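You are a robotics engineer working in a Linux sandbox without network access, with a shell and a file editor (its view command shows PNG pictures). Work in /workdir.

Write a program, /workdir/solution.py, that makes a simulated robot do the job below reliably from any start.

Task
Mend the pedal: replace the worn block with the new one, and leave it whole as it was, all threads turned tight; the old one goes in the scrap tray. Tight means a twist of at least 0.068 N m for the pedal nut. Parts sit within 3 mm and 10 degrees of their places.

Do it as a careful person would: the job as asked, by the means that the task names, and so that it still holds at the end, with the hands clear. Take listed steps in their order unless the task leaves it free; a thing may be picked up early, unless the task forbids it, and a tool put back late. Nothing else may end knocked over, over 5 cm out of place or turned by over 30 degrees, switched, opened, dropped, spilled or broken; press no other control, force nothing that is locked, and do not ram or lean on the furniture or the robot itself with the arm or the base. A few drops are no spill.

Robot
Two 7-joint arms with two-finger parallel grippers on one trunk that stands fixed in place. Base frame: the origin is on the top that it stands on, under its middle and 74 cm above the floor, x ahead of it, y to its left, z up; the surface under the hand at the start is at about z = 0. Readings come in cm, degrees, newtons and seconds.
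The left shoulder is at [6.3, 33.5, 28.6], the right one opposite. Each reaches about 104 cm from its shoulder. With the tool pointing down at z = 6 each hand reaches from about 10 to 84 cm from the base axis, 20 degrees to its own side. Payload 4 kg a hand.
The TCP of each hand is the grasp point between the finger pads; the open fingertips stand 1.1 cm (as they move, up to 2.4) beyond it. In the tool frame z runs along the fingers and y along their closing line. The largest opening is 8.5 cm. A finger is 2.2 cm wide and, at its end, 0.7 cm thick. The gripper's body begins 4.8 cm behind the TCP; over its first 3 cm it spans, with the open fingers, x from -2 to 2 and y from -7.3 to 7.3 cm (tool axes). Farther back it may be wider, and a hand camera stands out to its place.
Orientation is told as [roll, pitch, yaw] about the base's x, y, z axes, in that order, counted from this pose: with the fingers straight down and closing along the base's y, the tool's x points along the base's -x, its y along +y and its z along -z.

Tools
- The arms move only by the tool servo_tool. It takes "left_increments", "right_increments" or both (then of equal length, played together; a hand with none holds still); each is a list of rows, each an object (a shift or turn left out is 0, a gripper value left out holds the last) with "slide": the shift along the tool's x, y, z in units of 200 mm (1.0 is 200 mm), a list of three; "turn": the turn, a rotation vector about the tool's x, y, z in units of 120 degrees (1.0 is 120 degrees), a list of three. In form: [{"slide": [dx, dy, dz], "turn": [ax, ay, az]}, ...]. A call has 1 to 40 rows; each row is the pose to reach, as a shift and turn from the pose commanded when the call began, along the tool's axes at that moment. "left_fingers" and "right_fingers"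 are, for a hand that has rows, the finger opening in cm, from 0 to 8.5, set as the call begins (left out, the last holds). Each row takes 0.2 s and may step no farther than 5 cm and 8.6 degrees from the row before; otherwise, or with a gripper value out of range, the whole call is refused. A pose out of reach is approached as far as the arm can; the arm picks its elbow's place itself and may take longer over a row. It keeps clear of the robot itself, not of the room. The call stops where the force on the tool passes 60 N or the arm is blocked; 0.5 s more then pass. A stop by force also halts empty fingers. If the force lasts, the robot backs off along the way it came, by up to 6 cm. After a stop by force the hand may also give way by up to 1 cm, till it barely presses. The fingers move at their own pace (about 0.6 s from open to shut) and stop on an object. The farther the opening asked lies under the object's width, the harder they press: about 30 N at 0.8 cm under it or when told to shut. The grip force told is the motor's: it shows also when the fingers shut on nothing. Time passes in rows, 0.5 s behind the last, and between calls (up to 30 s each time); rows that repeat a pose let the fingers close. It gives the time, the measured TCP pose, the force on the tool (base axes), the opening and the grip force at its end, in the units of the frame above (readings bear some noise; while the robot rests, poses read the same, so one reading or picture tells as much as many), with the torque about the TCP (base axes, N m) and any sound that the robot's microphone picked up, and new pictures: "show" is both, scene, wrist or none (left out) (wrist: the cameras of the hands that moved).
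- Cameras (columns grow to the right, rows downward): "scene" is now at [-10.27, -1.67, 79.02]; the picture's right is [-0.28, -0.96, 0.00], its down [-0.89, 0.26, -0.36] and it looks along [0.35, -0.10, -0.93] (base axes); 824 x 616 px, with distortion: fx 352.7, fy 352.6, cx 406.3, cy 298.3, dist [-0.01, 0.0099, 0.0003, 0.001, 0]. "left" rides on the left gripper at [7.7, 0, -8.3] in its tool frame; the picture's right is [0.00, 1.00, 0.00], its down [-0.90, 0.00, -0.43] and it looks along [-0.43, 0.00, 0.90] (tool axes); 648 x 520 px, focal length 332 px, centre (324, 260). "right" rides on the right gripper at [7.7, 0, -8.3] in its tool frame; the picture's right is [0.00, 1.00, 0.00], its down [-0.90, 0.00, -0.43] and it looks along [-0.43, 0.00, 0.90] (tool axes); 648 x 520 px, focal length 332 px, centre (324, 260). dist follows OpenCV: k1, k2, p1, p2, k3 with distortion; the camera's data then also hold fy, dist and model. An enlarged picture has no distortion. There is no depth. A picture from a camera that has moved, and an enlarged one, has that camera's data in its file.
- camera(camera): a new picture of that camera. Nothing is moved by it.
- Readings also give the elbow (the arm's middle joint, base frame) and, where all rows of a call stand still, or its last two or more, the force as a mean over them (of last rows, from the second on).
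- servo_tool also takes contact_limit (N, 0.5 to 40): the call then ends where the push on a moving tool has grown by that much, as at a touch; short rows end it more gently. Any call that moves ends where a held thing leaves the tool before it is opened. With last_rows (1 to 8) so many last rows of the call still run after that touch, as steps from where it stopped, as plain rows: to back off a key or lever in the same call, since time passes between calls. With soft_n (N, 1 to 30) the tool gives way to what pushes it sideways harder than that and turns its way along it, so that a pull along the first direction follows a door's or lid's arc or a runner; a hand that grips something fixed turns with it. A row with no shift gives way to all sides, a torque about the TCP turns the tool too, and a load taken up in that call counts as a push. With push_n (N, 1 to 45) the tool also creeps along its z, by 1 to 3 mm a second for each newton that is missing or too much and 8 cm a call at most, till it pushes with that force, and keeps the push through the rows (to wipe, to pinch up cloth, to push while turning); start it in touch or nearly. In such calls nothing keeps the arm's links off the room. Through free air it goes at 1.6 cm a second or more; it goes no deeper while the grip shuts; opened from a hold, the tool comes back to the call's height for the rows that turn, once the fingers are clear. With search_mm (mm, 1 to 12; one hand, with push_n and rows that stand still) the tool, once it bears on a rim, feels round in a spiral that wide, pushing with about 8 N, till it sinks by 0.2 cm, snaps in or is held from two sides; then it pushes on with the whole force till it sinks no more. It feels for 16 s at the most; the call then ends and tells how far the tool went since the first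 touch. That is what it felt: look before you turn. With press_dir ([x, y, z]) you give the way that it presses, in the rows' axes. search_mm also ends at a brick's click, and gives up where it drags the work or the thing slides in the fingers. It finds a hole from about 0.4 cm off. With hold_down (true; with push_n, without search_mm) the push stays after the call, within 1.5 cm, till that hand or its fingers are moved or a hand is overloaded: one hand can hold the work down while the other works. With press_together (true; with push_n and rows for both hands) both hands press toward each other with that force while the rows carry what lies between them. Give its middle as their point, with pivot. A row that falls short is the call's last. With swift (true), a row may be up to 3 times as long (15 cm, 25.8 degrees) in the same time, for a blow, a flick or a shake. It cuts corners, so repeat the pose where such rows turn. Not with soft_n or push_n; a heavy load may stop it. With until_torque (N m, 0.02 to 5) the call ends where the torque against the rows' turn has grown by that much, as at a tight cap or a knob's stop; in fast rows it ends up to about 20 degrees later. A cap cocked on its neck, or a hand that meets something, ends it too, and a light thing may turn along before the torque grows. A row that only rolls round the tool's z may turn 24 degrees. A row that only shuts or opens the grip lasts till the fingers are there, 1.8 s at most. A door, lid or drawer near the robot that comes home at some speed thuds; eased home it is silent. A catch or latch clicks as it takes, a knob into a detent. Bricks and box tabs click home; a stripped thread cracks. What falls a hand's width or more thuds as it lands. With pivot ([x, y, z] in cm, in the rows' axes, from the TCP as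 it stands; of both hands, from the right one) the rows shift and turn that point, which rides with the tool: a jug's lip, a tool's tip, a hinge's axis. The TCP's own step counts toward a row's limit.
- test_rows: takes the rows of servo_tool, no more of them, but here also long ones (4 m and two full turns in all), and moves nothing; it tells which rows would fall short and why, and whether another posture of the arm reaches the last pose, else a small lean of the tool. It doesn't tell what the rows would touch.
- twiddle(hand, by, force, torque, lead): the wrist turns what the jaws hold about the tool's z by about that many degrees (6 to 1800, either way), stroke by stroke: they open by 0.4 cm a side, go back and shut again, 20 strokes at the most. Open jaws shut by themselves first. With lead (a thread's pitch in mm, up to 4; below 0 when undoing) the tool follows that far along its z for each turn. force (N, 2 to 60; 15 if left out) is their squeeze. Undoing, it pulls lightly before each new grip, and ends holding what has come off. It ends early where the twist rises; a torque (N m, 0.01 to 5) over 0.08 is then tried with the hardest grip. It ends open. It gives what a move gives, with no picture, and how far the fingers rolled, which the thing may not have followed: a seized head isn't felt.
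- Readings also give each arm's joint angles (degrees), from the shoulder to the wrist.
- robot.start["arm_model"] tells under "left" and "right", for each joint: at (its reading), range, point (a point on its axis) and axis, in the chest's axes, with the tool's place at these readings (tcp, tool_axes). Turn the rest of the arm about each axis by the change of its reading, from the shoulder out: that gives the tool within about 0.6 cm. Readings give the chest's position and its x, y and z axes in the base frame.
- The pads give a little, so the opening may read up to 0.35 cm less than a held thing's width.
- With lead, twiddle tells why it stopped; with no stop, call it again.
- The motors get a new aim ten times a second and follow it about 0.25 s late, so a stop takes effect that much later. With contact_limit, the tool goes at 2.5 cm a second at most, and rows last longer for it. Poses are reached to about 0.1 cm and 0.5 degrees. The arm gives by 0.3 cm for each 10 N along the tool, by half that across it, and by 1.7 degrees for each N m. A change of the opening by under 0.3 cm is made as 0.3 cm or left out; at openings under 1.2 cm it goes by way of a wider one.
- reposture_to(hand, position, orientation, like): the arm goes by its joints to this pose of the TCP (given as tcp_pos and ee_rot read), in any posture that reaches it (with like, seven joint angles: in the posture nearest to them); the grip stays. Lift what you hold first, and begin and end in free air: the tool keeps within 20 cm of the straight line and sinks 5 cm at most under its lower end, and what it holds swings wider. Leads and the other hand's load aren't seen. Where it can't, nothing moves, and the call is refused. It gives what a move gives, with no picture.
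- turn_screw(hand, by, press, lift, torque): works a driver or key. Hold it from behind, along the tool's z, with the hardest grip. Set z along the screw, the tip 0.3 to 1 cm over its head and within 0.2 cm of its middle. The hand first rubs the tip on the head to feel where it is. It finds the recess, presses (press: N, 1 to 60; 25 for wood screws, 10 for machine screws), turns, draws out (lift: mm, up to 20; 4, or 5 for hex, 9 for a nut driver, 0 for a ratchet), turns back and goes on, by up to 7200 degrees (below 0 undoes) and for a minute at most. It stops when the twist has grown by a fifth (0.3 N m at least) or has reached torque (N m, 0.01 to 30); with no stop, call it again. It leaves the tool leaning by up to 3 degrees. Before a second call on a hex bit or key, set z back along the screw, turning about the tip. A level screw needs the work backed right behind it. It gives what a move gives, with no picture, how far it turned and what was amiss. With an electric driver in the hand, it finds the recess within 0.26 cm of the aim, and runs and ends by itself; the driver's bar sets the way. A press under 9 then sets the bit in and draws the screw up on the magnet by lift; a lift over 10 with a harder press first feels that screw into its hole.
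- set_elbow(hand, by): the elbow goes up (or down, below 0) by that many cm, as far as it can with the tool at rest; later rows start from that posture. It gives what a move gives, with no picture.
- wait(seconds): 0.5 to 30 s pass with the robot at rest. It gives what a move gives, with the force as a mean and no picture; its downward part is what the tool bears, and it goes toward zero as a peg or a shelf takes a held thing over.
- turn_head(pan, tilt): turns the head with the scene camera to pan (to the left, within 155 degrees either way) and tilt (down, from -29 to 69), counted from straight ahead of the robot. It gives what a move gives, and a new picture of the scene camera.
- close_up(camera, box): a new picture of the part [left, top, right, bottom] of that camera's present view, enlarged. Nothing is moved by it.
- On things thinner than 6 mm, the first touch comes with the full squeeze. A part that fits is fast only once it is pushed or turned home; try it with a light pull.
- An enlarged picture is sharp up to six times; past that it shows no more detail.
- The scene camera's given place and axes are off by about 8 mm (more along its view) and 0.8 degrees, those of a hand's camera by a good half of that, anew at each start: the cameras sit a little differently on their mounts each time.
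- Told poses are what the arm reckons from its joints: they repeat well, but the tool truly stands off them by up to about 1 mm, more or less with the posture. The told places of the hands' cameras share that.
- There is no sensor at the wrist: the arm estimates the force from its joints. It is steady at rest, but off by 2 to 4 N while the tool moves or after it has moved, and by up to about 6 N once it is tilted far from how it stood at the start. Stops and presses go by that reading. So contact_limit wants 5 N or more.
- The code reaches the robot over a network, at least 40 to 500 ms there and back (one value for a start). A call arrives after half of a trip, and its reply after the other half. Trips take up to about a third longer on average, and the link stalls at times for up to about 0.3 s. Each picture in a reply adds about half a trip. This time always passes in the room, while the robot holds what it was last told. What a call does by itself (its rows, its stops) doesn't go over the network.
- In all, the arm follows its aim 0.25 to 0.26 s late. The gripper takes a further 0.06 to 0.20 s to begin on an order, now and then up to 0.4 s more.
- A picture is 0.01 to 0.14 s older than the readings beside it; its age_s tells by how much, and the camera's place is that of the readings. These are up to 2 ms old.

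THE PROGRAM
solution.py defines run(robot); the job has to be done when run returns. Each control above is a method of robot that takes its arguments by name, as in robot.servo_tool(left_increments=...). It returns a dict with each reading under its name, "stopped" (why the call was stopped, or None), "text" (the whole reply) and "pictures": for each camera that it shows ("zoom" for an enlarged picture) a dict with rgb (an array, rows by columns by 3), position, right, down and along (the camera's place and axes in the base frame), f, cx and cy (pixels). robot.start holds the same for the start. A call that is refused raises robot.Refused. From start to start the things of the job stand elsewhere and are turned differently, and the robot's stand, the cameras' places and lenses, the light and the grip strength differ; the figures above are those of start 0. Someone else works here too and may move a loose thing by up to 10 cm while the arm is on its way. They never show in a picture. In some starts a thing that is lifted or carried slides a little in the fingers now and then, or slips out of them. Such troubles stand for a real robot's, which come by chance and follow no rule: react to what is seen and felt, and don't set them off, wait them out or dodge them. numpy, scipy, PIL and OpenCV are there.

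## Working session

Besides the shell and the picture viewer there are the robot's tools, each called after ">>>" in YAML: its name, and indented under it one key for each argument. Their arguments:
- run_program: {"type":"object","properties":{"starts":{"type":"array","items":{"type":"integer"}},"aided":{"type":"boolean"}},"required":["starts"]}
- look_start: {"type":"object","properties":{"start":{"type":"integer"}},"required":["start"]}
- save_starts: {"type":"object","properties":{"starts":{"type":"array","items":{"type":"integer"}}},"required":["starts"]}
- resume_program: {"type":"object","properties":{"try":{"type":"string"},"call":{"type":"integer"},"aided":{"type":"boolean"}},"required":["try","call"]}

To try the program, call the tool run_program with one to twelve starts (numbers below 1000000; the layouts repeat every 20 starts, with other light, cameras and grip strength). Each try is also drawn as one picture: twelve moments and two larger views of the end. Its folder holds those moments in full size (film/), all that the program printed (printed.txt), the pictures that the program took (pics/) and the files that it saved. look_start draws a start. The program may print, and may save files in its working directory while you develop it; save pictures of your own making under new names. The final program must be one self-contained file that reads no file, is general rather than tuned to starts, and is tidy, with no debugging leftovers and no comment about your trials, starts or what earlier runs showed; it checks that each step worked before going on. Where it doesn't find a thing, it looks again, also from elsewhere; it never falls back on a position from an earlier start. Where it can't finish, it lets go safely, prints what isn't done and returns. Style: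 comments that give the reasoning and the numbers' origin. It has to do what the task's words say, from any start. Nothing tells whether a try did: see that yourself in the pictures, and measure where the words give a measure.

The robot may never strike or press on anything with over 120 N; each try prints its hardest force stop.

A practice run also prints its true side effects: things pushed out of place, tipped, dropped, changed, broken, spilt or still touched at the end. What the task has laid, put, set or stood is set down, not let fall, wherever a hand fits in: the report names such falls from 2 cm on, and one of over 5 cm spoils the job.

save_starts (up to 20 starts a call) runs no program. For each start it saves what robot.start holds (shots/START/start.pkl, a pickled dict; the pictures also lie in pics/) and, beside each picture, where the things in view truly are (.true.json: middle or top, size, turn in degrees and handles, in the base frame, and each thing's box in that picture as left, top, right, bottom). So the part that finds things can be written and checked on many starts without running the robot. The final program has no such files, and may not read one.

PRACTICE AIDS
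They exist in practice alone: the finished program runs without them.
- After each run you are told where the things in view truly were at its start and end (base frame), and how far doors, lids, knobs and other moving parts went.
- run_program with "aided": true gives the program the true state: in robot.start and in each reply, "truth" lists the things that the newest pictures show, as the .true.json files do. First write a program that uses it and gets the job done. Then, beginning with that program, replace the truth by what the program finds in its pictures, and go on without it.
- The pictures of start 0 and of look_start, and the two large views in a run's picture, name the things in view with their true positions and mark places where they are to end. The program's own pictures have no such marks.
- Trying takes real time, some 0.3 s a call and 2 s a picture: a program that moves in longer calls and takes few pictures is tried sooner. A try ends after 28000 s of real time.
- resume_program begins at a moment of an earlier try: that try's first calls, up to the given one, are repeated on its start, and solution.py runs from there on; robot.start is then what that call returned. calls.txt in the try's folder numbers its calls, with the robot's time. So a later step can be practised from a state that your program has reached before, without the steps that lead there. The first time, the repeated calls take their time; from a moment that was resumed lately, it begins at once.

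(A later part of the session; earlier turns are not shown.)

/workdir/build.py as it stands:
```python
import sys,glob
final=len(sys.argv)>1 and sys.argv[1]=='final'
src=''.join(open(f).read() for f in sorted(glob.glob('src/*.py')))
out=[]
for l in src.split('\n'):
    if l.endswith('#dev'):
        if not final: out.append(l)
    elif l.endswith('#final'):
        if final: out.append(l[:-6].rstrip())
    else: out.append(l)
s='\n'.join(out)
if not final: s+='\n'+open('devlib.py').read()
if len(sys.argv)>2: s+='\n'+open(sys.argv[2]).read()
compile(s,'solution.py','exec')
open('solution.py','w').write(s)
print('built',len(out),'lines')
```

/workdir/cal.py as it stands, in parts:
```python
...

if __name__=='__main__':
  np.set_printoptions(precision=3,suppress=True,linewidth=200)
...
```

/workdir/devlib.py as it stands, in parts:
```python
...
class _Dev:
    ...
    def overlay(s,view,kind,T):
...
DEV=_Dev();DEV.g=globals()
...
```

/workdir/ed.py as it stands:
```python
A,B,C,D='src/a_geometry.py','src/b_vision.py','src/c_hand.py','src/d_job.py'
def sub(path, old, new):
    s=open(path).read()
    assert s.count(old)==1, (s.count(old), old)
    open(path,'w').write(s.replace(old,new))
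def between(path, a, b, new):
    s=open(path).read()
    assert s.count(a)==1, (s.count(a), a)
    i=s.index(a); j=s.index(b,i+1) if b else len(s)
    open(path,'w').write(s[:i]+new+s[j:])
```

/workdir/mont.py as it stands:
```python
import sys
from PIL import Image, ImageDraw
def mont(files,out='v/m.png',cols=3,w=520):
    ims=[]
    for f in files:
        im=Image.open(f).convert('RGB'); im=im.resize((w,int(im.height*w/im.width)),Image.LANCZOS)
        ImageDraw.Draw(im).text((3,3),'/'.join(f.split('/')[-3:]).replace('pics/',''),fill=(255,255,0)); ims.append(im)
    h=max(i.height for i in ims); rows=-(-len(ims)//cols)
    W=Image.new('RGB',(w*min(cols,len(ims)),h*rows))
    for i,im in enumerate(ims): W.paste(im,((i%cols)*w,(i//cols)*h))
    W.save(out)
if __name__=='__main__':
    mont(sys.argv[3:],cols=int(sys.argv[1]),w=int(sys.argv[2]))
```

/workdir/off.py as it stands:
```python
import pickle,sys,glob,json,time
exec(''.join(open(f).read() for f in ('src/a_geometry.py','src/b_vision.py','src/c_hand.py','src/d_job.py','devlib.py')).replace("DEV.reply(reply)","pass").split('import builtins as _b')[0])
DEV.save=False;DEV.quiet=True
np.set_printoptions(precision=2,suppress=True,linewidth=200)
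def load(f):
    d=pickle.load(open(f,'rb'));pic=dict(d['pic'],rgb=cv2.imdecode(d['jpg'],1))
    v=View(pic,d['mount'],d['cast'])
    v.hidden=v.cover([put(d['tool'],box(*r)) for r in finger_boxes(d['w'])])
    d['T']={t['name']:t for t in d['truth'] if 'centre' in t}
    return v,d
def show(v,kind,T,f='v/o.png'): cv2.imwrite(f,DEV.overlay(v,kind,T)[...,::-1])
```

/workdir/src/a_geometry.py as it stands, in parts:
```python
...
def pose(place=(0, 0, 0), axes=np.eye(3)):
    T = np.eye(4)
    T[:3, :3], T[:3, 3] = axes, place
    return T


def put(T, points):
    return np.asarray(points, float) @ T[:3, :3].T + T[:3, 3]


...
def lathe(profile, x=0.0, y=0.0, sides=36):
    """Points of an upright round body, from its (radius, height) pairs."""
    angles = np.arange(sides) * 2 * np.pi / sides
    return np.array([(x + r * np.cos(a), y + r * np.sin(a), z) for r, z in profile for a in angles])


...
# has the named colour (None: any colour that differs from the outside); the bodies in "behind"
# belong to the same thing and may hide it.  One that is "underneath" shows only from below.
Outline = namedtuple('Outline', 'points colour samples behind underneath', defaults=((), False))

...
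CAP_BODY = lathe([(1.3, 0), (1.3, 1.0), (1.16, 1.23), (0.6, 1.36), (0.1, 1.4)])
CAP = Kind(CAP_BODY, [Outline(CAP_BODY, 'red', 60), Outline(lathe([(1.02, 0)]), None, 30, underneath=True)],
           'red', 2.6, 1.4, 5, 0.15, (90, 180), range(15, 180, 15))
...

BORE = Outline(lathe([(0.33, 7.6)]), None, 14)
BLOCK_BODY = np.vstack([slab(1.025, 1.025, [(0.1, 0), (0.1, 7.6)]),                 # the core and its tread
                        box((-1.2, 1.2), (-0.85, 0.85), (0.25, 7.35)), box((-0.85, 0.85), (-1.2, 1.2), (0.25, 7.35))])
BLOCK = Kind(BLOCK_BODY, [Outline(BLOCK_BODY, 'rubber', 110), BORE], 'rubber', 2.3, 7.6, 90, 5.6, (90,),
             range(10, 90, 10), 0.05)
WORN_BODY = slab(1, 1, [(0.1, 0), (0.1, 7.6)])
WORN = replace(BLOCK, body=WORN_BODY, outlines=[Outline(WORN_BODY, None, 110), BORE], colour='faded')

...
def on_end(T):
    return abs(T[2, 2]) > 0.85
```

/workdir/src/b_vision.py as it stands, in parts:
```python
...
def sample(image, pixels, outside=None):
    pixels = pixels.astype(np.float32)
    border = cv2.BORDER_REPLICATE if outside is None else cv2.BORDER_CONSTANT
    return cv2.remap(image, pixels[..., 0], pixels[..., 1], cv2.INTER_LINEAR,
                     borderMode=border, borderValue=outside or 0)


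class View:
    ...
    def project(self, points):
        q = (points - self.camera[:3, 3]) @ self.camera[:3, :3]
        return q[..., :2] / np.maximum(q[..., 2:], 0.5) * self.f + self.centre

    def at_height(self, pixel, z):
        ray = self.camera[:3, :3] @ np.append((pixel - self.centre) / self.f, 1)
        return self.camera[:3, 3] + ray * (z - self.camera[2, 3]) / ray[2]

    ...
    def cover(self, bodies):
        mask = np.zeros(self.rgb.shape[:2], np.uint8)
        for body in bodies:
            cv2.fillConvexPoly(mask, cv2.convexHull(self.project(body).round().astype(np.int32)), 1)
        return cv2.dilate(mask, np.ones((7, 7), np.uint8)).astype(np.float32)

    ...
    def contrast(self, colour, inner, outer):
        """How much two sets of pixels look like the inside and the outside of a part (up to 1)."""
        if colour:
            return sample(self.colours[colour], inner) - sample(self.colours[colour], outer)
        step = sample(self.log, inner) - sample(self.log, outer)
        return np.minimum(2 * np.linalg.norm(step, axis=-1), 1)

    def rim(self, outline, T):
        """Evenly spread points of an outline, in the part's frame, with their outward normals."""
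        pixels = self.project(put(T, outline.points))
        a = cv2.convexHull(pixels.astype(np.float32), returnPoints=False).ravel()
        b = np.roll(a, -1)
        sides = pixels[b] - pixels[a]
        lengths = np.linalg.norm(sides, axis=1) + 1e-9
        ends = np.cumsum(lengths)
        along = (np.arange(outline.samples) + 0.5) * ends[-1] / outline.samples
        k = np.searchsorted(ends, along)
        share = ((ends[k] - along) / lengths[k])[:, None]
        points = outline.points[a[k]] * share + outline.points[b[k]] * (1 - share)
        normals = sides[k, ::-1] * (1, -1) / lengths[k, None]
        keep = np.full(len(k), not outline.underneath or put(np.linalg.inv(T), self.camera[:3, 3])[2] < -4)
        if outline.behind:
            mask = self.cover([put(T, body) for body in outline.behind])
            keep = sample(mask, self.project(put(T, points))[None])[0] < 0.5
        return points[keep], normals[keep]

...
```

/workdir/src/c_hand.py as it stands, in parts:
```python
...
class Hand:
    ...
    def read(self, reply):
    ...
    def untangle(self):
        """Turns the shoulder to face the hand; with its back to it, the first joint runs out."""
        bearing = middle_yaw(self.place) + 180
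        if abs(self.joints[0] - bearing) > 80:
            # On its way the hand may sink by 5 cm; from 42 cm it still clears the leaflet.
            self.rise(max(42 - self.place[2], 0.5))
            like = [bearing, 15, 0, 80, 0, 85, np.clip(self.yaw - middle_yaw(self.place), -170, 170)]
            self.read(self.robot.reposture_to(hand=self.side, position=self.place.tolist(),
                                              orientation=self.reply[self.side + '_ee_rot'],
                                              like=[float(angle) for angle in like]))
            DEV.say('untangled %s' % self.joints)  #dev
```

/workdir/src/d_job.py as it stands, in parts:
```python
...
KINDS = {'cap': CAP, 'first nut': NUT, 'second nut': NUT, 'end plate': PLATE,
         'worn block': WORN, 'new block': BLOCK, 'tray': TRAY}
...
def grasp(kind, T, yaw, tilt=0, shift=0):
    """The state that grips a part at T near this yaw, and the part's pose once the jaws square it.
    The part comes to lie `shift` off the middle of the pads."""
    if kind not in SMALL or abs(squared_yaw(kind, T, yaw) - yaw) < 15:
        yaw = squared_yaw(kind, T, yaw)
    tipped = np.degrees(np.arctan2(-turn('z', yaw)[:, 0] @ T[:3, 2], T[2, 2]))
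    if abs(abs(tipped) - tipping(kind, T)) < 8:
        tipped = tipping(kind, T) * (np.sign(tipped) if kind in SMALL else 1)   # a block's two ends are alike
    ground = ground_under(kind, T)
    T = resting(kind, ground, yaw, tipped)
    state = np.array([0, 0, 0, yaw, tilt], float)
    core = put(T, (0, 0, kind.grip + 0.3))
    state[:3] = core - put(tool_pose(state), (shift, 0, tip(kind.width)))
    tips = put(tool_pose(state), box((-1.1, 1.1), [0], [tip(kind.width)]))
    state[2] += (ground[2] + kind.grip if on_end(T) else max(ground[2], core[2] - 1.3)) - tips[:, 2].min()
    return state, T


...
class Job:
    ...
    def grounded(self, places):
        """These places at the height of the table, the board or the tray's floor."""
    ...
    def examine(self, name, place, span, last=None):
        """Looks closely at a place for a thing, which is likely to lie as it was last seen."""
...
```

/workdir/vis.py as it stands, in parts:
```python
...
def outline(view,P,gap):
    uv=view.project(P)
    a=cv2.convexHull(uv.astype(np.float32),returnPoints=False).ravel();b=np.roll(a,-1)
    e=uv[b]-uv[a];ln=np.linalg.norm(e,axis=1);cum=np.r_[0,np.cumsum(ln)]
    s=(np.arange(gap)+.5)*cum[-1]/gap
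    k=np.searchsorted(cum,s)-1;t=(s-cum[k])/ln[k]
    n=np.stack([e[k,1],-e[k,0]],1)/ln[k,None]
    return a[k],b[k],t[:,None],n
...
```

```bash
cd /workdir && cat > wtest.py <<'EOF'
import sys
exec(open('off.py').read())
from multiprocessing import Pool
NAME=sys.argv[1]
def cases():
    out=[];seen={}
    for f in sorted(sum([glob.glob('runs/%s_start*/k*.pkl'%r) for r in sys.argv[2].split(',')],[])):
        d=pickle.load(open(f,'rb'))
        t=[t for t in d['truth'] if t['name']==NAME and 'centre' in t]
        if not t or d['held']==NAME or t[0]['centre'][2]>8 or d['pic']['f']<340: continue
        t=t[0];c=np.array(t['centre'])
        P=d['pic'];q=(c-P['position'])@np.column_stack([P[a] for a in ('right','down','along')])
        px=q[:2]/q[2]*P['f']+(P['cx'],P['cy']);r=4.5*P['f']/q[2]
        if not(r<px[0]<648-r and r<px[1]<520-r) or q[2]<24: continue
        key=(f.split('/')[1],tuple((c/1.5).round()),round(t['tilt']/15))
        seen[key]=seen.get(key,0)+1
        if seen[key]<=(3 if 5<t['tilt']%90<85 else 1): out.append(f)
    return out
class FakeHand: pass
def one(f):
    v,d=load(f);t=d['T'][NAME];c=np.array(t['centre'])
    j=Job.__new__(Job);j.pedal=d['pedal'];j.held=None;j.seated=set();j.lying={k:T for k,T in d['lying'].items() if k!=NAME}
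    j.board=j.pedal@pose((-0.5,0,0))
    def look(points,hide):
        v.hidden=np.maximum(v.hidden,v.cover(list(hide)));return v
    j.look=look
    px=v.project(c);place=j.grounded(np.append(v.at_height(px,j.board[2,3]+2)[:2],0))+(0.5,-0.5,0)
    t0=time.time();r=j.examine(NAME,place,3.04)
    got=put(r.pose,(0,0,3.8));tilt=np.degrees(np.arccos(abs(r.pose[2,2])))
    tt=min(t['tilt'],180-t['tilt'])
    cv2.imwrite('v/w_%s_%s.jpg'%(f.split('/')[1],f.split('/')[2][:4]),DEV.overlay(v,KINDS[NAME],r.pose)[...,::-1])
    return f,c,tt,got,tilt,r.quality,r.seen,time.time()-t0
import builtins
if __name__=='__main__':
    fs=cases();P=builtins.print;builtins.print=lambda *a,**k:None
    with Pool(8) as p: res=p.map(one,fs)
    ok=0
    for f,c,tt,got,tilt,q,seen,dt in res:
        good=np.linalg.norm(c-got)<0.8 and abs(tt-tilt)<12 and q>0.65;ok+=good
        if not good: P(f[5:-9],c,'t%d'%tt,'->',(got-c).round(1),'t%d q%.2f seen %.2f %.1fs'%(tilt,q,seen,dt))
    P(ok,'of',len(res),'mean time %.1f'%np.mean([r[-1] for r in res]))
EOF
nproc; time python3 wtest.py 'worn block' 044,045,046
```

```text
2
044_start16/k043 [29.8 -6.9  3.9] t58 -> [0.  2.5 0.9] t1 q0.45 seen 0.78 4.2s
044_start8/k043 [ 33.5 -14.5   2.5] t90 -> [-0.  -0.7 -0.5] t86 q0.67 seen 1.00 4.2s
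045_start11/k063 [22.8  0.2  5.9] t74 -> [ 0.1 -1.1 -3.8] t88 q0.81 seen 0.65 3.8s
045_start11/k066 [22.8  0.2  5.9] t74 -> [ 0.1 -1.1 -3.8] t88 q0.79 seen 0.65 4.1s
045_start11/k070 [22.9  0.1  5.9] t74 -> [ 0.2 -1.1 -3.8] t88 q0.94 seen 0.66 1.0s
045_start13/k037 [ 28.4 -12.6   4.4] t57 -> [ 0.1 -0.6 -2.6] t87 q0.65 seen 0.94 4.0s
045_start13/k041 [ 28.4 -12.6   4.4] t57 -> [-0.  -0.2  0.7] t4 q0.55 seen 0.94 4.2s
045_start13/k042 [ 28.4 -12.6   4.4] t57 -> [-0.1 -0.3  0.7] t4 q0.51 seen 0.94 3.9s
045_start8/k037 [ 29.  -11.7   4.2] t63 -> [-0.1 -0.7 -2. ] t79 q0.65 seen 1.00 3.7s
045_start8/k042 [ 29.  -11.7   4.2] t63 -> [-0.2 -0.4 -1.2] t77 q0.60 seen 1.00 4.2s
045_start8/k043 [ 29.  -11.7   4.2] t63 -> [-0.2 -0.4 -1.2] t78 q0.55 seen 1.00 4.1s
045_start8/k115 [34.3 -6.4  4.1] t56 -> [ 0.1 -0.1 -2. ] t87 q0.63 seen 0.66 3.9s
045_start8/k120 [34.3 -6.4  4.1] t56 -> [ 0.  -0.2 -2.1] t89 q0.60 seen 0.66 3.9s
045_start8/k121 [34.3 -6.4  4.1] t56 -> [ 0.1 -0.2 -0.3] t60 q0.59 seen 0.69 3.8s
045_start8/k139 [ 32.  -12.3   2.5] t90 -> [-0.3  2.4  2.2] t0 q0.52 seen 1.00 3.7s
046_start11/k083 [23.3  1.2  4.7] t36 -> [-0.1 -1.1 -0. ] t3 q0.47 seen 0.85 3.8s
046_start11/k089 [23.3  1.2  4.7] t36 -> [-0.1 -1.1 -0. ] t2 q0.46 seen 0.85 3.7s
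046_start11/k095 [23.3  1.2  4.7] t36 -> [-0.1 -1.1 -0. ] t2 q0.49 seen 0.84 3.8s
046_start13/k061 [ 28.9 -10.3   3.8] t71 -> [ 0.2 -0.2  0. ] t58 q0.83 seen 1.00 3.6s
046_start13/k111 [30.1 -1.4  3.6] t64 -> [ 0.2 -0.3 -1.7] t88 q0.81 seen 0.72 3.5s
046_start13/k114 [30.1 -1.4  3.6] t64 -> [ 0.2 -0.3 -1.7] t88 q0.80 seen 0.72 3.8s
046_start16/k037 [ 21.4 -10.9   3.9] t60 -> [ 0.   0.1 -1.7] t87 q0.66 seen 0.71 3.6s
046_start16/k040 [ 21.4 -10.9   3.9] t60 -> [ 0.   0.1 -1.7] t87 q0.65 seen 0.77 3.8s
046_start16/k048 [ 21.4 -10.9   3.9] t60 -> [ 0.   0.1 -1.7] t87 q0.68 seen 0.73 3.7s
046_start16/k134 [ 21.8 -10.8   3.8] t62 -> [-0.1 -0.  -1.6] t87 q0.66 seen 0.71 3.8s
046_start16/k141 [ 21.8 -10.8   3.7] t62 -> [-0.   0.  -1.4] t87 q0.65 seen 0.71 3.8s
046_start16/k146 [ 21.8 -10.8   3.7] t62 -> [-0.4 -0.1 -1.5] t88 q0.72 seen 0.64 3.9s
046_start16/k159 [ 21.8 -10.8   3.7] t62 -> [ 0.  -0.9  1. ] t1 q0.51 seen 1.00 3.7s
046_start2/k037 [30.6 -9.3  4.5] t60 -> [1.2 0.6 0.2] t0 q0.32 seen 1.00 3.2s
046_start2/k040 [30.6 -9.3  4.5] t60 -> [0.1 0.2 0.9] t19 q0.23 seen 1.00 3.9s
046_start2/k042 [30.6 -9.3  4.5] t60 -> [0.1 0.3 1.1] t19 q0.24 seen 1.00 3.7s
046_start5/k037 [23.8 -8.3  4.2] t65 -> [ 0.2 -1.  -2.2] t89 q0.51 seen 1.00 2.1s
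046_start5/k040 [23.8 -8.3  4.2] t65 -> [ 0.3 -0.8 -2. ] t86 q0.56 seen 1.00 3.9s
046_start5/k042 [23.8 -8.3  4.2] t65 -> [ 0.3 -0.8 -2. ] t86 q0.57 seen 1.00 3.6s
046_start8/k105 [32.9 -5.6  5.7] t75 -> [ 0.3 -1.2 -3.6] t88 q0.84 seen 0.72 3.6s
046_start8/k110 [32.9 -5.6  5.7] t75 -> [ 0.1 -0.9 -2.4] t69 q0.51 seen 0.81 3.4s
046_start8/k111 [32.9 -5.6  5.7] t75 -> [ 0.3 -1.2 -3.6] t88 q0.85 seen 0.72 1.0s
046_start8/k116 [32.6 -5.7  4.9] t90 -> [-0.1 -1.1 -2.9] t89 q0.89 seen 0.71 1.0s
046_start8/k121 [28.  -5.7  3.8] t65 -> [0.7 2.3 0.9] t1 q0.57 seen 0.97 2.8s
046_start8/k123 [28.  -5.7  3.8] t65 -> [0.7 2.3 0.9] t1 q0.60 seen 0.98 3.1s
046_start8/k136 [25.7 -5.5  3.6] t69 -> [-0.7  0.1 -1.9] t86 q0.56 seen 1.00 0.9s
046_start8/k137 [25.7 -5.5  3.6] t69 -> [-0.7  0.  -1.8] t86 q0.53 seen 1.00 0.9s
046_start8/k164 [25.7 -5.5  3.6] t69 -> [-0.7  0.  -1.9] t85 q0.58 seen 1.00 2.8s
30 of 73 mean time 2.8
real	0m31.271s
user	0m58.282s
sys	0m1.312s
```

```bash
cd /workdir && python3 mont.py 4 400 v/w_045_start13_k037.jpg v/w_045_start8_k037.jpg v/w_045_start8_k115.jpg v/w_046_start11_k083.jpg v/w_046_start16_k037.jpg v/w_046_start2_k037.jpg v/w_046_start5_k037.jpg v/w_046_start8_k105.jpg
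```

```text
(no output)
```

View /workdir/v/m.png

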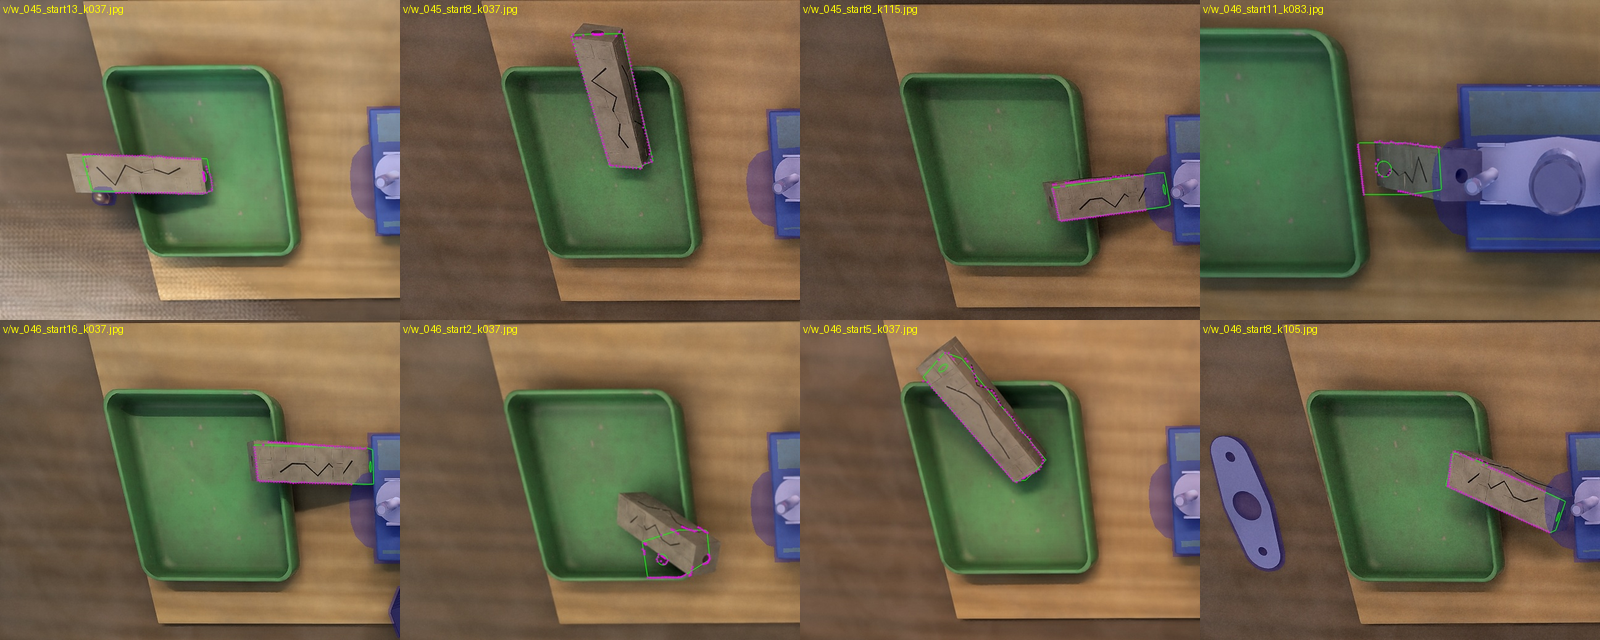

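```bash
cd /workdir && rm -rf src_v6 && cp -r src src_v6 && cat > /tmp/e.py <<'EOF'
from ed import *
sub(A,"""# belong to the same thing and may hide it.  One that is "underneath" shows only from below.
Outline = namedtuple('Outline', 'points colour samples behind underneath', defaults=((), False))""",
"""# belong to the same thing and may hide it.  A hole shows only from the side that it faces (±z).
Outline = namedtuple('Outline', 'points colour samples behind facing', defaults=((), 0))""")
sub(A,"None, 30, underneath=True)]","None, 30, facing=-1)]")
sub(A,"BORE = Outline(lathe([(0.33, 7.6)]), None, 14)","BORES = [Outline(lathe([(0.33, z)]), None, 14, facing=way) for z, way in ((0, -1), (7.6, 1))]")
sub(A,"'rubber', 110), BORE]","'rubber', 110), *BORES]")
sub(A,"Outline(WORN_BODY, None, 110), BORE]","Outline(WORN_BODY, 'grey', 110), *BORES]")
sub(B,"""        keep = np.full(len(k), not outline.underneath or put(np.linalg.inv(T), self.camera[:3, 3])[2] < -4)
""","""        beyond = put(np.linalg.inv(T), self.camera[:3, 3])[2] - outline.points[0, 2]
        keep = np.full(len(k), not outline.facing or outline.facing * beyond > 4)
""")
sub(B,"""        if colour:
            return sample(self.colours[colour], inner) - sample(self.colours[colour], outer)
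        step = sample(self.log, inner) - sample(self.log, outer)
        return np.minimum(2 * np.linalg.norm(step, axis=-1), 1)
""","""        if colour not in (None, 'grey'):
            return sample(self.colours[colour], inner) - sample(self.colours[colour], outer)
        step = np.minimum(2 * np.linalg.norm(sample(self.log, inner) - sample(self.log, outer), axis=-1), 1)
        if colour:      # against the grey table only the step is left
            return (sample(self.colours[colour], inner) - 0.5 * sample(self.colours[colour], outer)) * (0.3 + 0.7 * step)
        return step
""")
EOF
python3 /tmp/e.py && sed -i 's/Pool(8)/Pool(2)/' wtest.py && python3 wtest.py 'worn block' 044,045,046
```

```text
044_start11/k079 [ 20.8 -20.4   1.2] t90 -> [-0.1  1.   0.9] t71 q0.47 seen 0.90 1.1s
044_start16/k043 [29.8 -6.9  3.9] t58 -> [-0.7  1.8  0.8] t0 q0.46 seen 0.72 1.2s
045_start11/k063 [22.8  0.2  5.9] t74 -> [ 0.1 -1.1 -3.9] t89 q0.72 seen 0.59 1.0s
045_start11/k066 [22.8  0.2  5.9] t74 -> [ 0.  -1.1 -3.9] t89 q0.78 seen 0.59 1.1s
045_start11/k070 [22.9  0.1  5.9] t74 -> [ 0.1 -1.1 -3.8] t89 q0.68 seen 0.59 1.0s
045_start13/k037 [ 28.4 -12.6   4.4] t57 -> [0.  1.6 0.3] t2 q0.56 seen 0.88 1.0s
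045_start13/k041 [ 28.4 -12.6   4.4] t57 -> [0.  1.8 0.7] t2 q0.53 seen 0.88 1.1s
045_start13/k042 [ 28.4 -12.6   4.4] t57 -> [ 0.1 -0.9 -2.2] t86 q0.66 seen 0.85 1.1s
045_start8/k115 [34.3 -6.4  4.1] t56 -> [-0.  -1.4  0.6] t1 q0.55 seen 0.90 1.0s
045_start8/k120 [34.3 -6.4  4.1] t56 -> [ 0.1 -0.3 -2. ] t88 q0.71 seen 0.60 1.1s
045_start8/k121 [34.3 -6.4  4.1] t56 -> [ 0.1 -0.3 -1.9] t87 q0.72 seen 0.60 1.0s
046_start11/k083 [23.3  1.2  4.7] t36 -> [-0.1 -0.5 -0. ] t2 q0.60 seen 0.70 1.1s
046_start11/k089 [23.3  1.2  4.7] t36 -> [-0.1 -0.5 -0. ] t2 q0.63 seen 0.67 1.1s
046_start11/k095 [23.3  1.2  4.7] t36 -> [ 0.1  0.9 -2.7] t89 q0.67 seen 0.35 1.1s
046_start13/k111 [30.1 -1.4  3.6] t64 -> [ 0.2 -0.4 -1.5] t87 q0.77 seen 0.66 1.0s
046_start13/k114 [30.1 -1.4  3.6] t64 -> [ 0.2 -0.4 -1.4] t87 q0.87 seen 0.66 0.3s
046_start16/k037 [ 21.4 -10.9   3.9] t60 -> [-0.  -1.2  0.8] t2 q0.44 seen 0.90 1.0s
046_start16/k040 [ 21.4 -10.9   3.9] t60 -> [ 0.   0.1 -1.7] t87 q0.64 seen 0.64 1.1s
046_start16/k048 [ 21.4 -10.9   3.9] t60 -> [ 0.   0.1 -1.7] t87 q0.68 seen 0.65 1.1s
046_start16/k134 [ 21.8 -10.8   3.8] t62 -> [-0.1 -0.  -1.6] t87 q0.61 seen 0.64 1.1s
046_start16/k141 [ 21.8 -10.8   3.7] t62 -> [-0.1  0.  -1.5] t87 q0.64 seen 0.64 1.1s
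046_start16/k146 [ 21.8 -10.8   3.7] t62 -> [-0.3 -0.4 -1.5] t88 q0.51 seen 0.59 1.1s
046_start16/k159 [ 21.8 -10.8   3.7] t62 -> [ 0.  -1.2  1. ] t2 q0.50 seen 0.90 1.1s
046_start2/k037 [30.6 -9.3  4.5] t60 -> [ 0.6 -0.9 -2.6] t88 q0.48 seen 0.80 1.0s
046_start2/k040 [30.6 -9.3  4.5] t60 -> [ 0.6 -0.7 -2.1] t89 q0.47 seen 0.90 1.1s
046_start2/k042 [30.6 -9.3  4.5] t60 -> [ 0.5 -0.7 -2. ] t88 q0.42 seen 0.90 1.1s
046_start8/k105 [32.9 -5.6  5.7] t75 -> [ 0.3 -1.3 -3.8] t88 q0.80 seen 0.64 1.0s
046_start8/k110 [32.9 -5.6  5.7] t75 -> [ 0.3 -1.3 -3.8] t88 q0.83 seen 0.64 1.1s
046_start8/k111 [32.9 -5.6  5.7] t75 -> [ 0.2 -1.2 -3.8] t88 q0.52 seen 0.64 1.1s
046_start8/k116 [32.6 -5.7  4.9] t90 -> [-0.1 -1.  -2.8] t87 q0.99 seen 0.63 0.3s
046_start8/k121 [28.  -5.7  3.8] t65 -> [-0.7 -1.1  0.9] t2 q0.52 seen 0.90 1.1s
046_start8/k123 [28.  -5.7  3.8] t65 -> [-0.6 -1.   0.9] t2 q0.55 seen 0.90 1.1s
046_start8/k136 [25.7 -5.5  3.6] t69 -> [-0.5  0.2 -1.5] t88 q0.55 seen 0.90 1.2s
046_start8/k137 [25.7 -5.5  3.6] t69 -> [-0.5  0.2 -1.5] t88 q0.56 seen 0.90 1.1s
046_start8/k164 [25.7 -5.5  3.6] t69 -> [-0.5  0.1 -1.4] t86 q0.56 seen 0.90 1.1s
38 of 73 mean time 0.8
```

```bash
cd /workdir && python3 - <<'EOF'
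s=open('wtest.py').read()
s=s.replace("    t0=time.time();","    allf=[];DEV.fit=lambda views,kind,r:allf.append(r)\n    t0=time.time();")
s=s.replace("r.seen,time.time()-t0","r.seen,' | '.join('%s t%d q%.2f'%((put(x.pose,(0,0,3.8))-c).round(1),np.degrees(np.arccos(abs(x.pose[2,2]))),x.quality) for x in allf[2:]),time.time()-t0")
s=s.replace("q,seen,dt in res","q,seen,more,dt in res").replace("%.1fs'%(tilt,q,seen,dt))","'%(tilt,q,seen),'  LEAN',more)")
s=s.replace("DEV.overlay(v,KINDS[NAME],r.pose)","DEV.overlay(v,KINDS[NAME],allf[-1].pose)")
open('wtest.py','w').write(s)
EOF
python3 wtest.py 'worn block' 044,045,046;  python3 mont.py 4 400 v/w_045_start13_k037.jpg v/w_044_start16_k043.jpg v/w_045_start8_k115.jpg v/w_046_start11_k083.jpg v/w_046_start16_k037.jpg v/w_046_start2_k037.jpg v/w_046_start8_k136.jpg v/w_046_start8_k121.jpg
```

```text
044_start11/k079 [ 20.8 -20.4   1.2] t90 -> [-0.1  1.   0.9] t71 q0.47 seen 0.90    LEAN [-0.1  1.   0.9] t71 q0.62
044_start16/k043 [29.8 -6.9  3.9] t58 -> [-0.7  1.8  0.8] t0 q0.46 seen 0.72    LEAN [-0.4 -0.1 -0.7] t79 q0.64
045_start11/k063 [22.8  0.2  5.9] t74 -> [ 0.1 -1.1 -3.9] t89 q0.72 seen 0.59    LEAN [-0.2 -1.2 -0.9] t49 q0.66
045_start11/k066 [22.8  0.2  5.9] t74 -> [ 0.  -1.1 -3.9] t89 q0.78 seen 0.59    LEAN [-0.3 -1.3 -1. ] t48 q0.60
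045_start11/k070 [22.9  0.1  5.9] t74 -> [ 0.1 -1.1 -3.8] t89 q0.68 seen 0.59    LEAN [-0.2 -1.3 -1. ] t48 q0.57
045_start13/k037 [ 28.4 -12.6   4.4] t57 -> [0.  1.6 0.3] t2 q0.56 seen 0.88    LEAN [0.  0.7 0.4] t21 q0.59
045_start13/k041 [ 28.4 -12.6   4.4] t57 -> [0.  1.8 0.7] t2 q0.53 seen 0.88    LEAN [-0.   0.8  0.5] t21 q0.64
045_start13/k042 [ 28.4 -12.6   4.4] t57 -> [ 0.1 -0.9 -2.2] t86 q0.66 seen 0.85    LEAN [0.  1.3 0.7] t9 q0.58
045_start8/k115 [34.3 -6.4  4.1] t56 -> [-0.  -1.4  0.6] t1 q0.55 seen 0.90    LEAN [ 0.1 -0.1 -0.2] t62 q0.71
045_start8/k120 [34.3 -6.4  4.1] t56 -> [ 0.1 -0.3 -2. ] t88 q0.71 seen 0.60    LEAN [ 0.1 -0.4  0.1] t56 q0.62
045_start8/k121 [34.3 -6.4  4.1] t56 -> [ 0.1 -0.3 -1.9] t87 q0.72 seen 0.60    LEAN [ 0.1 -0.2 -0.3] t59 q0.72
046_start11/k083 [23.3  1.2  4.7] t36 -> [-0.1 -0.5 -0. ] t2 q0.60 seen 0.70    LEAN [ 0.   0.4 -0. ] t15 q0.60
046_start11/k089 [23.3  1.2  4.7] t36 -> [-0.1 -0.5 -0. ] t2 q0.63 seen 0.67    LEAN [-0.   0.5 -0. ] t16 q0.58
046_start11/k095 [23.3  1.2  4.7] t36 -> [ 0.1  0.9 -2.7] t89 q0.67 seen 0.35    LEAN [-0.   0.5 -0.2] t18 q0.55
046_start13/k111 [30.1 -1.4  3.6] t64 -> [ 0.2 -0.4 -1.5] t87 q0.77 seen 0.66    LEAN [-0.  -2.6  0.6] t21 q0.61
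046_start13/k114 [30.1 -1.4  3.6] t64 -> [ 0.2 -0.4 -1.4] t87 q0.87 seen 0.66    LEAN 
046_start16/k037 [ 21.4 -10.9   3.9] t60 -> [-0.  -1.2  0.8] t2 q0.44 seen 0.90    LEAN [-0.  -1.2  0.1] t5 q0.57
046_start16/k040 [ 21.4 -10.9   3.9] t60 -> [ 0.   0.1 -1.7] t87 q0.64 seen 0.64    LEAN [-0.  -1.3 -0.1] t6 q0.57
046_start16/k048 [ 21.4 -10.9   3.9] t60 -> [ 0.   0.1 -1.7] t87 q0.68 seen 0.65    LEAN [-0.  -1.6 -0.2] t1 q0.56
046_start16/k134 [ 21.8 -10.8   3.8] t62 -> [-0.1 -0.  -1.6] t87 q0.61 seen 0.64    LEAN [ 0.  -1.5 -0.2] t3 q0.54
046_start16/k141 [ 21.8 -10.8   3.7] t62 -> [-0.1  0.  -1.5] t87 q0.64 seen 0.64    LEAN [ 0.1 -1.6 -0.4] t3 q0.57
046_start16/k146 [ 21.8 -10.8   3.7] t62 -> [-0.3 -0.4 -1.5] t88 q0.51 seen 0.59    LEAN [-0.1 -0.3 -0.5] t75 q0.64
046_start16/k159 [ 21.8 -10.8   3.7] t62 -> [ 0.  -1.2  1. ] t2 q0.50 seen 0.90    LEAN [ 0.  -1.3  0.2] t5 q0.54
046_start2/k037 [30.6 -9.3  4.5] t60 -> [ 0.6 -0.9 -2.6] t88 q0.48 seen 0.80    LEAN [ 0.  -0.2 -0.3] t31 q0.35
046_start2/k040 [30.6 -9.3  4.5] t60 -> [ 0.6 -0.7 -2.1] t89 q0.47 seen 0.90    LEAN [-0.1 -0.1  0.3] t31 q0.39
046_start2/k042 [30.6 -9.3  4.5] t60 -> [ 0.5 -0.7 -2. ] t88 q0.42 seen 0.90    LEAN [-0.1 -0.2 -0. ] t31 q0.39
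046_start8/k105 [32.9 -5.6  5.7] t75 -> [ 0.3 -1.3 -3.8] t88 q0.80 seen 0.64    LEAN [ 0.2 -1.  -2.6] t69 q0.67
046_start8/k110 [32.9 -5.6  5.7] t75 -> [ 0.3 -1.3 -3.8] t88 q0.83 seen 0.64    LEAN [-0.5 -1.9 -0.9] t10 q0.51
046_start8/k111 [32.9 -5.6  5.7] t75 -> [ 0.2 -1.2 -3.8] t88 q0.52 seen 0.64    LEAN [-0.5 -1.9 -0.9] t10 q0.55
046_start8/k116 [32.6 -5.7  4.9] t90 -> [-0.1 -1.  -2.8] t87 q0.99 seen 0.63    LEAN 
046_start8/k121 [28.  -5.7  3.8] t65 -> [-0.7 -1.1  0.9] t2 q0.52 seen 0.90    LEAN [-0.2 -0.3  1.4] t12 q0.44
046_start8/k123 [28.  -5.7  3.8] t65 -> [-0.6 -1.   0.9] t2 q0.55 seen 0.90    LEAN [-0.2 -0.3  1.6] t10 q0.43
046_start8/k136 [25.7 -5.5  3.6] t69 -> [-0.5  0.2 -1.5] t88 q0.55 seen 0.90    LEAN [0.4 0.4 1.1] t41 q0.52
046_start8/k137 [25.7 -5.5  3.6] t69 -> [-0.5  0.2 -1.5] t88 q0.56 seen 0.90    LEAN [0.2 0.3 0.7] t44 q0.52
046_start8/k164 [25.7 -5.5  3.6] t69 -> [-0.5  0.1 -1.4] t86 q0.56 seen 0.90    LEAN [0.3 0.3 0.9] t41 q0.51
38 of 73 mean time 0.8
```

View /workdir/v/m.png

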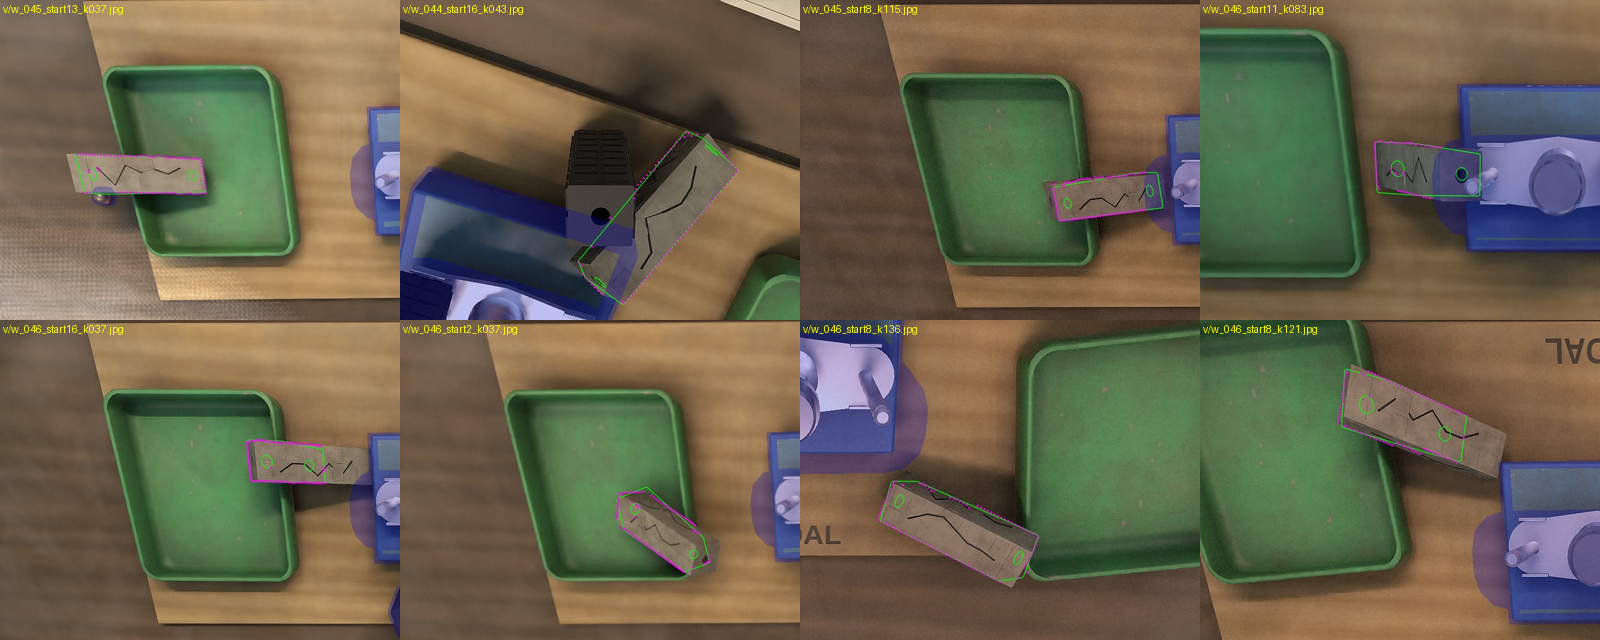

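```bash
cd /workdir && for d in runs/*; do f=$d/log.txt; [ -f $f ] || f=$d/printed.txt; [ -f $f ] || continue; grep -H 'DROPPED' $f | cut -c1-120; done | awk -F'[/:]' '{print $2, $4}' | cut -c1-70 | head -60; for d in runs/*; do f=$d/log.txt; [ -f $f ] || f=$d/printed.txt; grep -l 'mended' $f 2>/dev/null; done | sed 's/.*start//; s/\/.*//' | sort -n | uniq -c | tr '\n' ' '
```

```text
026_start17 [ 425.7] DROPPED end plate
028_start8 [ 483.8] DROPPED cap
031_start5 [ 171.0] DROPPED cap
031_start5 [ 249.7] DROPPED cap
037_start19 [ 641.9] DROPPED end plate
043_start19 [ 842.2] DROPPED end plate
044_start11 [ 616.0] DROPPED worn block
      1 0       1 2       1 3       2 4       1 5       1 6       1 9       1 17       1 20       1 21       1 22       1 23       1 24       1 25       1 26       1 27       1 28       1 29 
```

```bash
cd /workdir && cat > /tmp/e.py <<'EOF'
from ed import *
sub(D,"""    state[2] += (ground[2] + kind.grip if on_end(T) else max(ground[2], core[2] - 1.3)) - tips[:, 2].min()
""","""    # The fingertips go to the ground, but only just past the middle of a part that is propped up.
    propped = not on_end(T) and core[2] - ground[2] > 1.6
    state[2] += (core[2] - 0.6 if propped else ground[2] + kind.grip * on_end(T)) - tips[:, 2].min()
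""")
EOF
python3 /tmp/e.py && python3 build.py dev
```

```text
built 1745 lines
```

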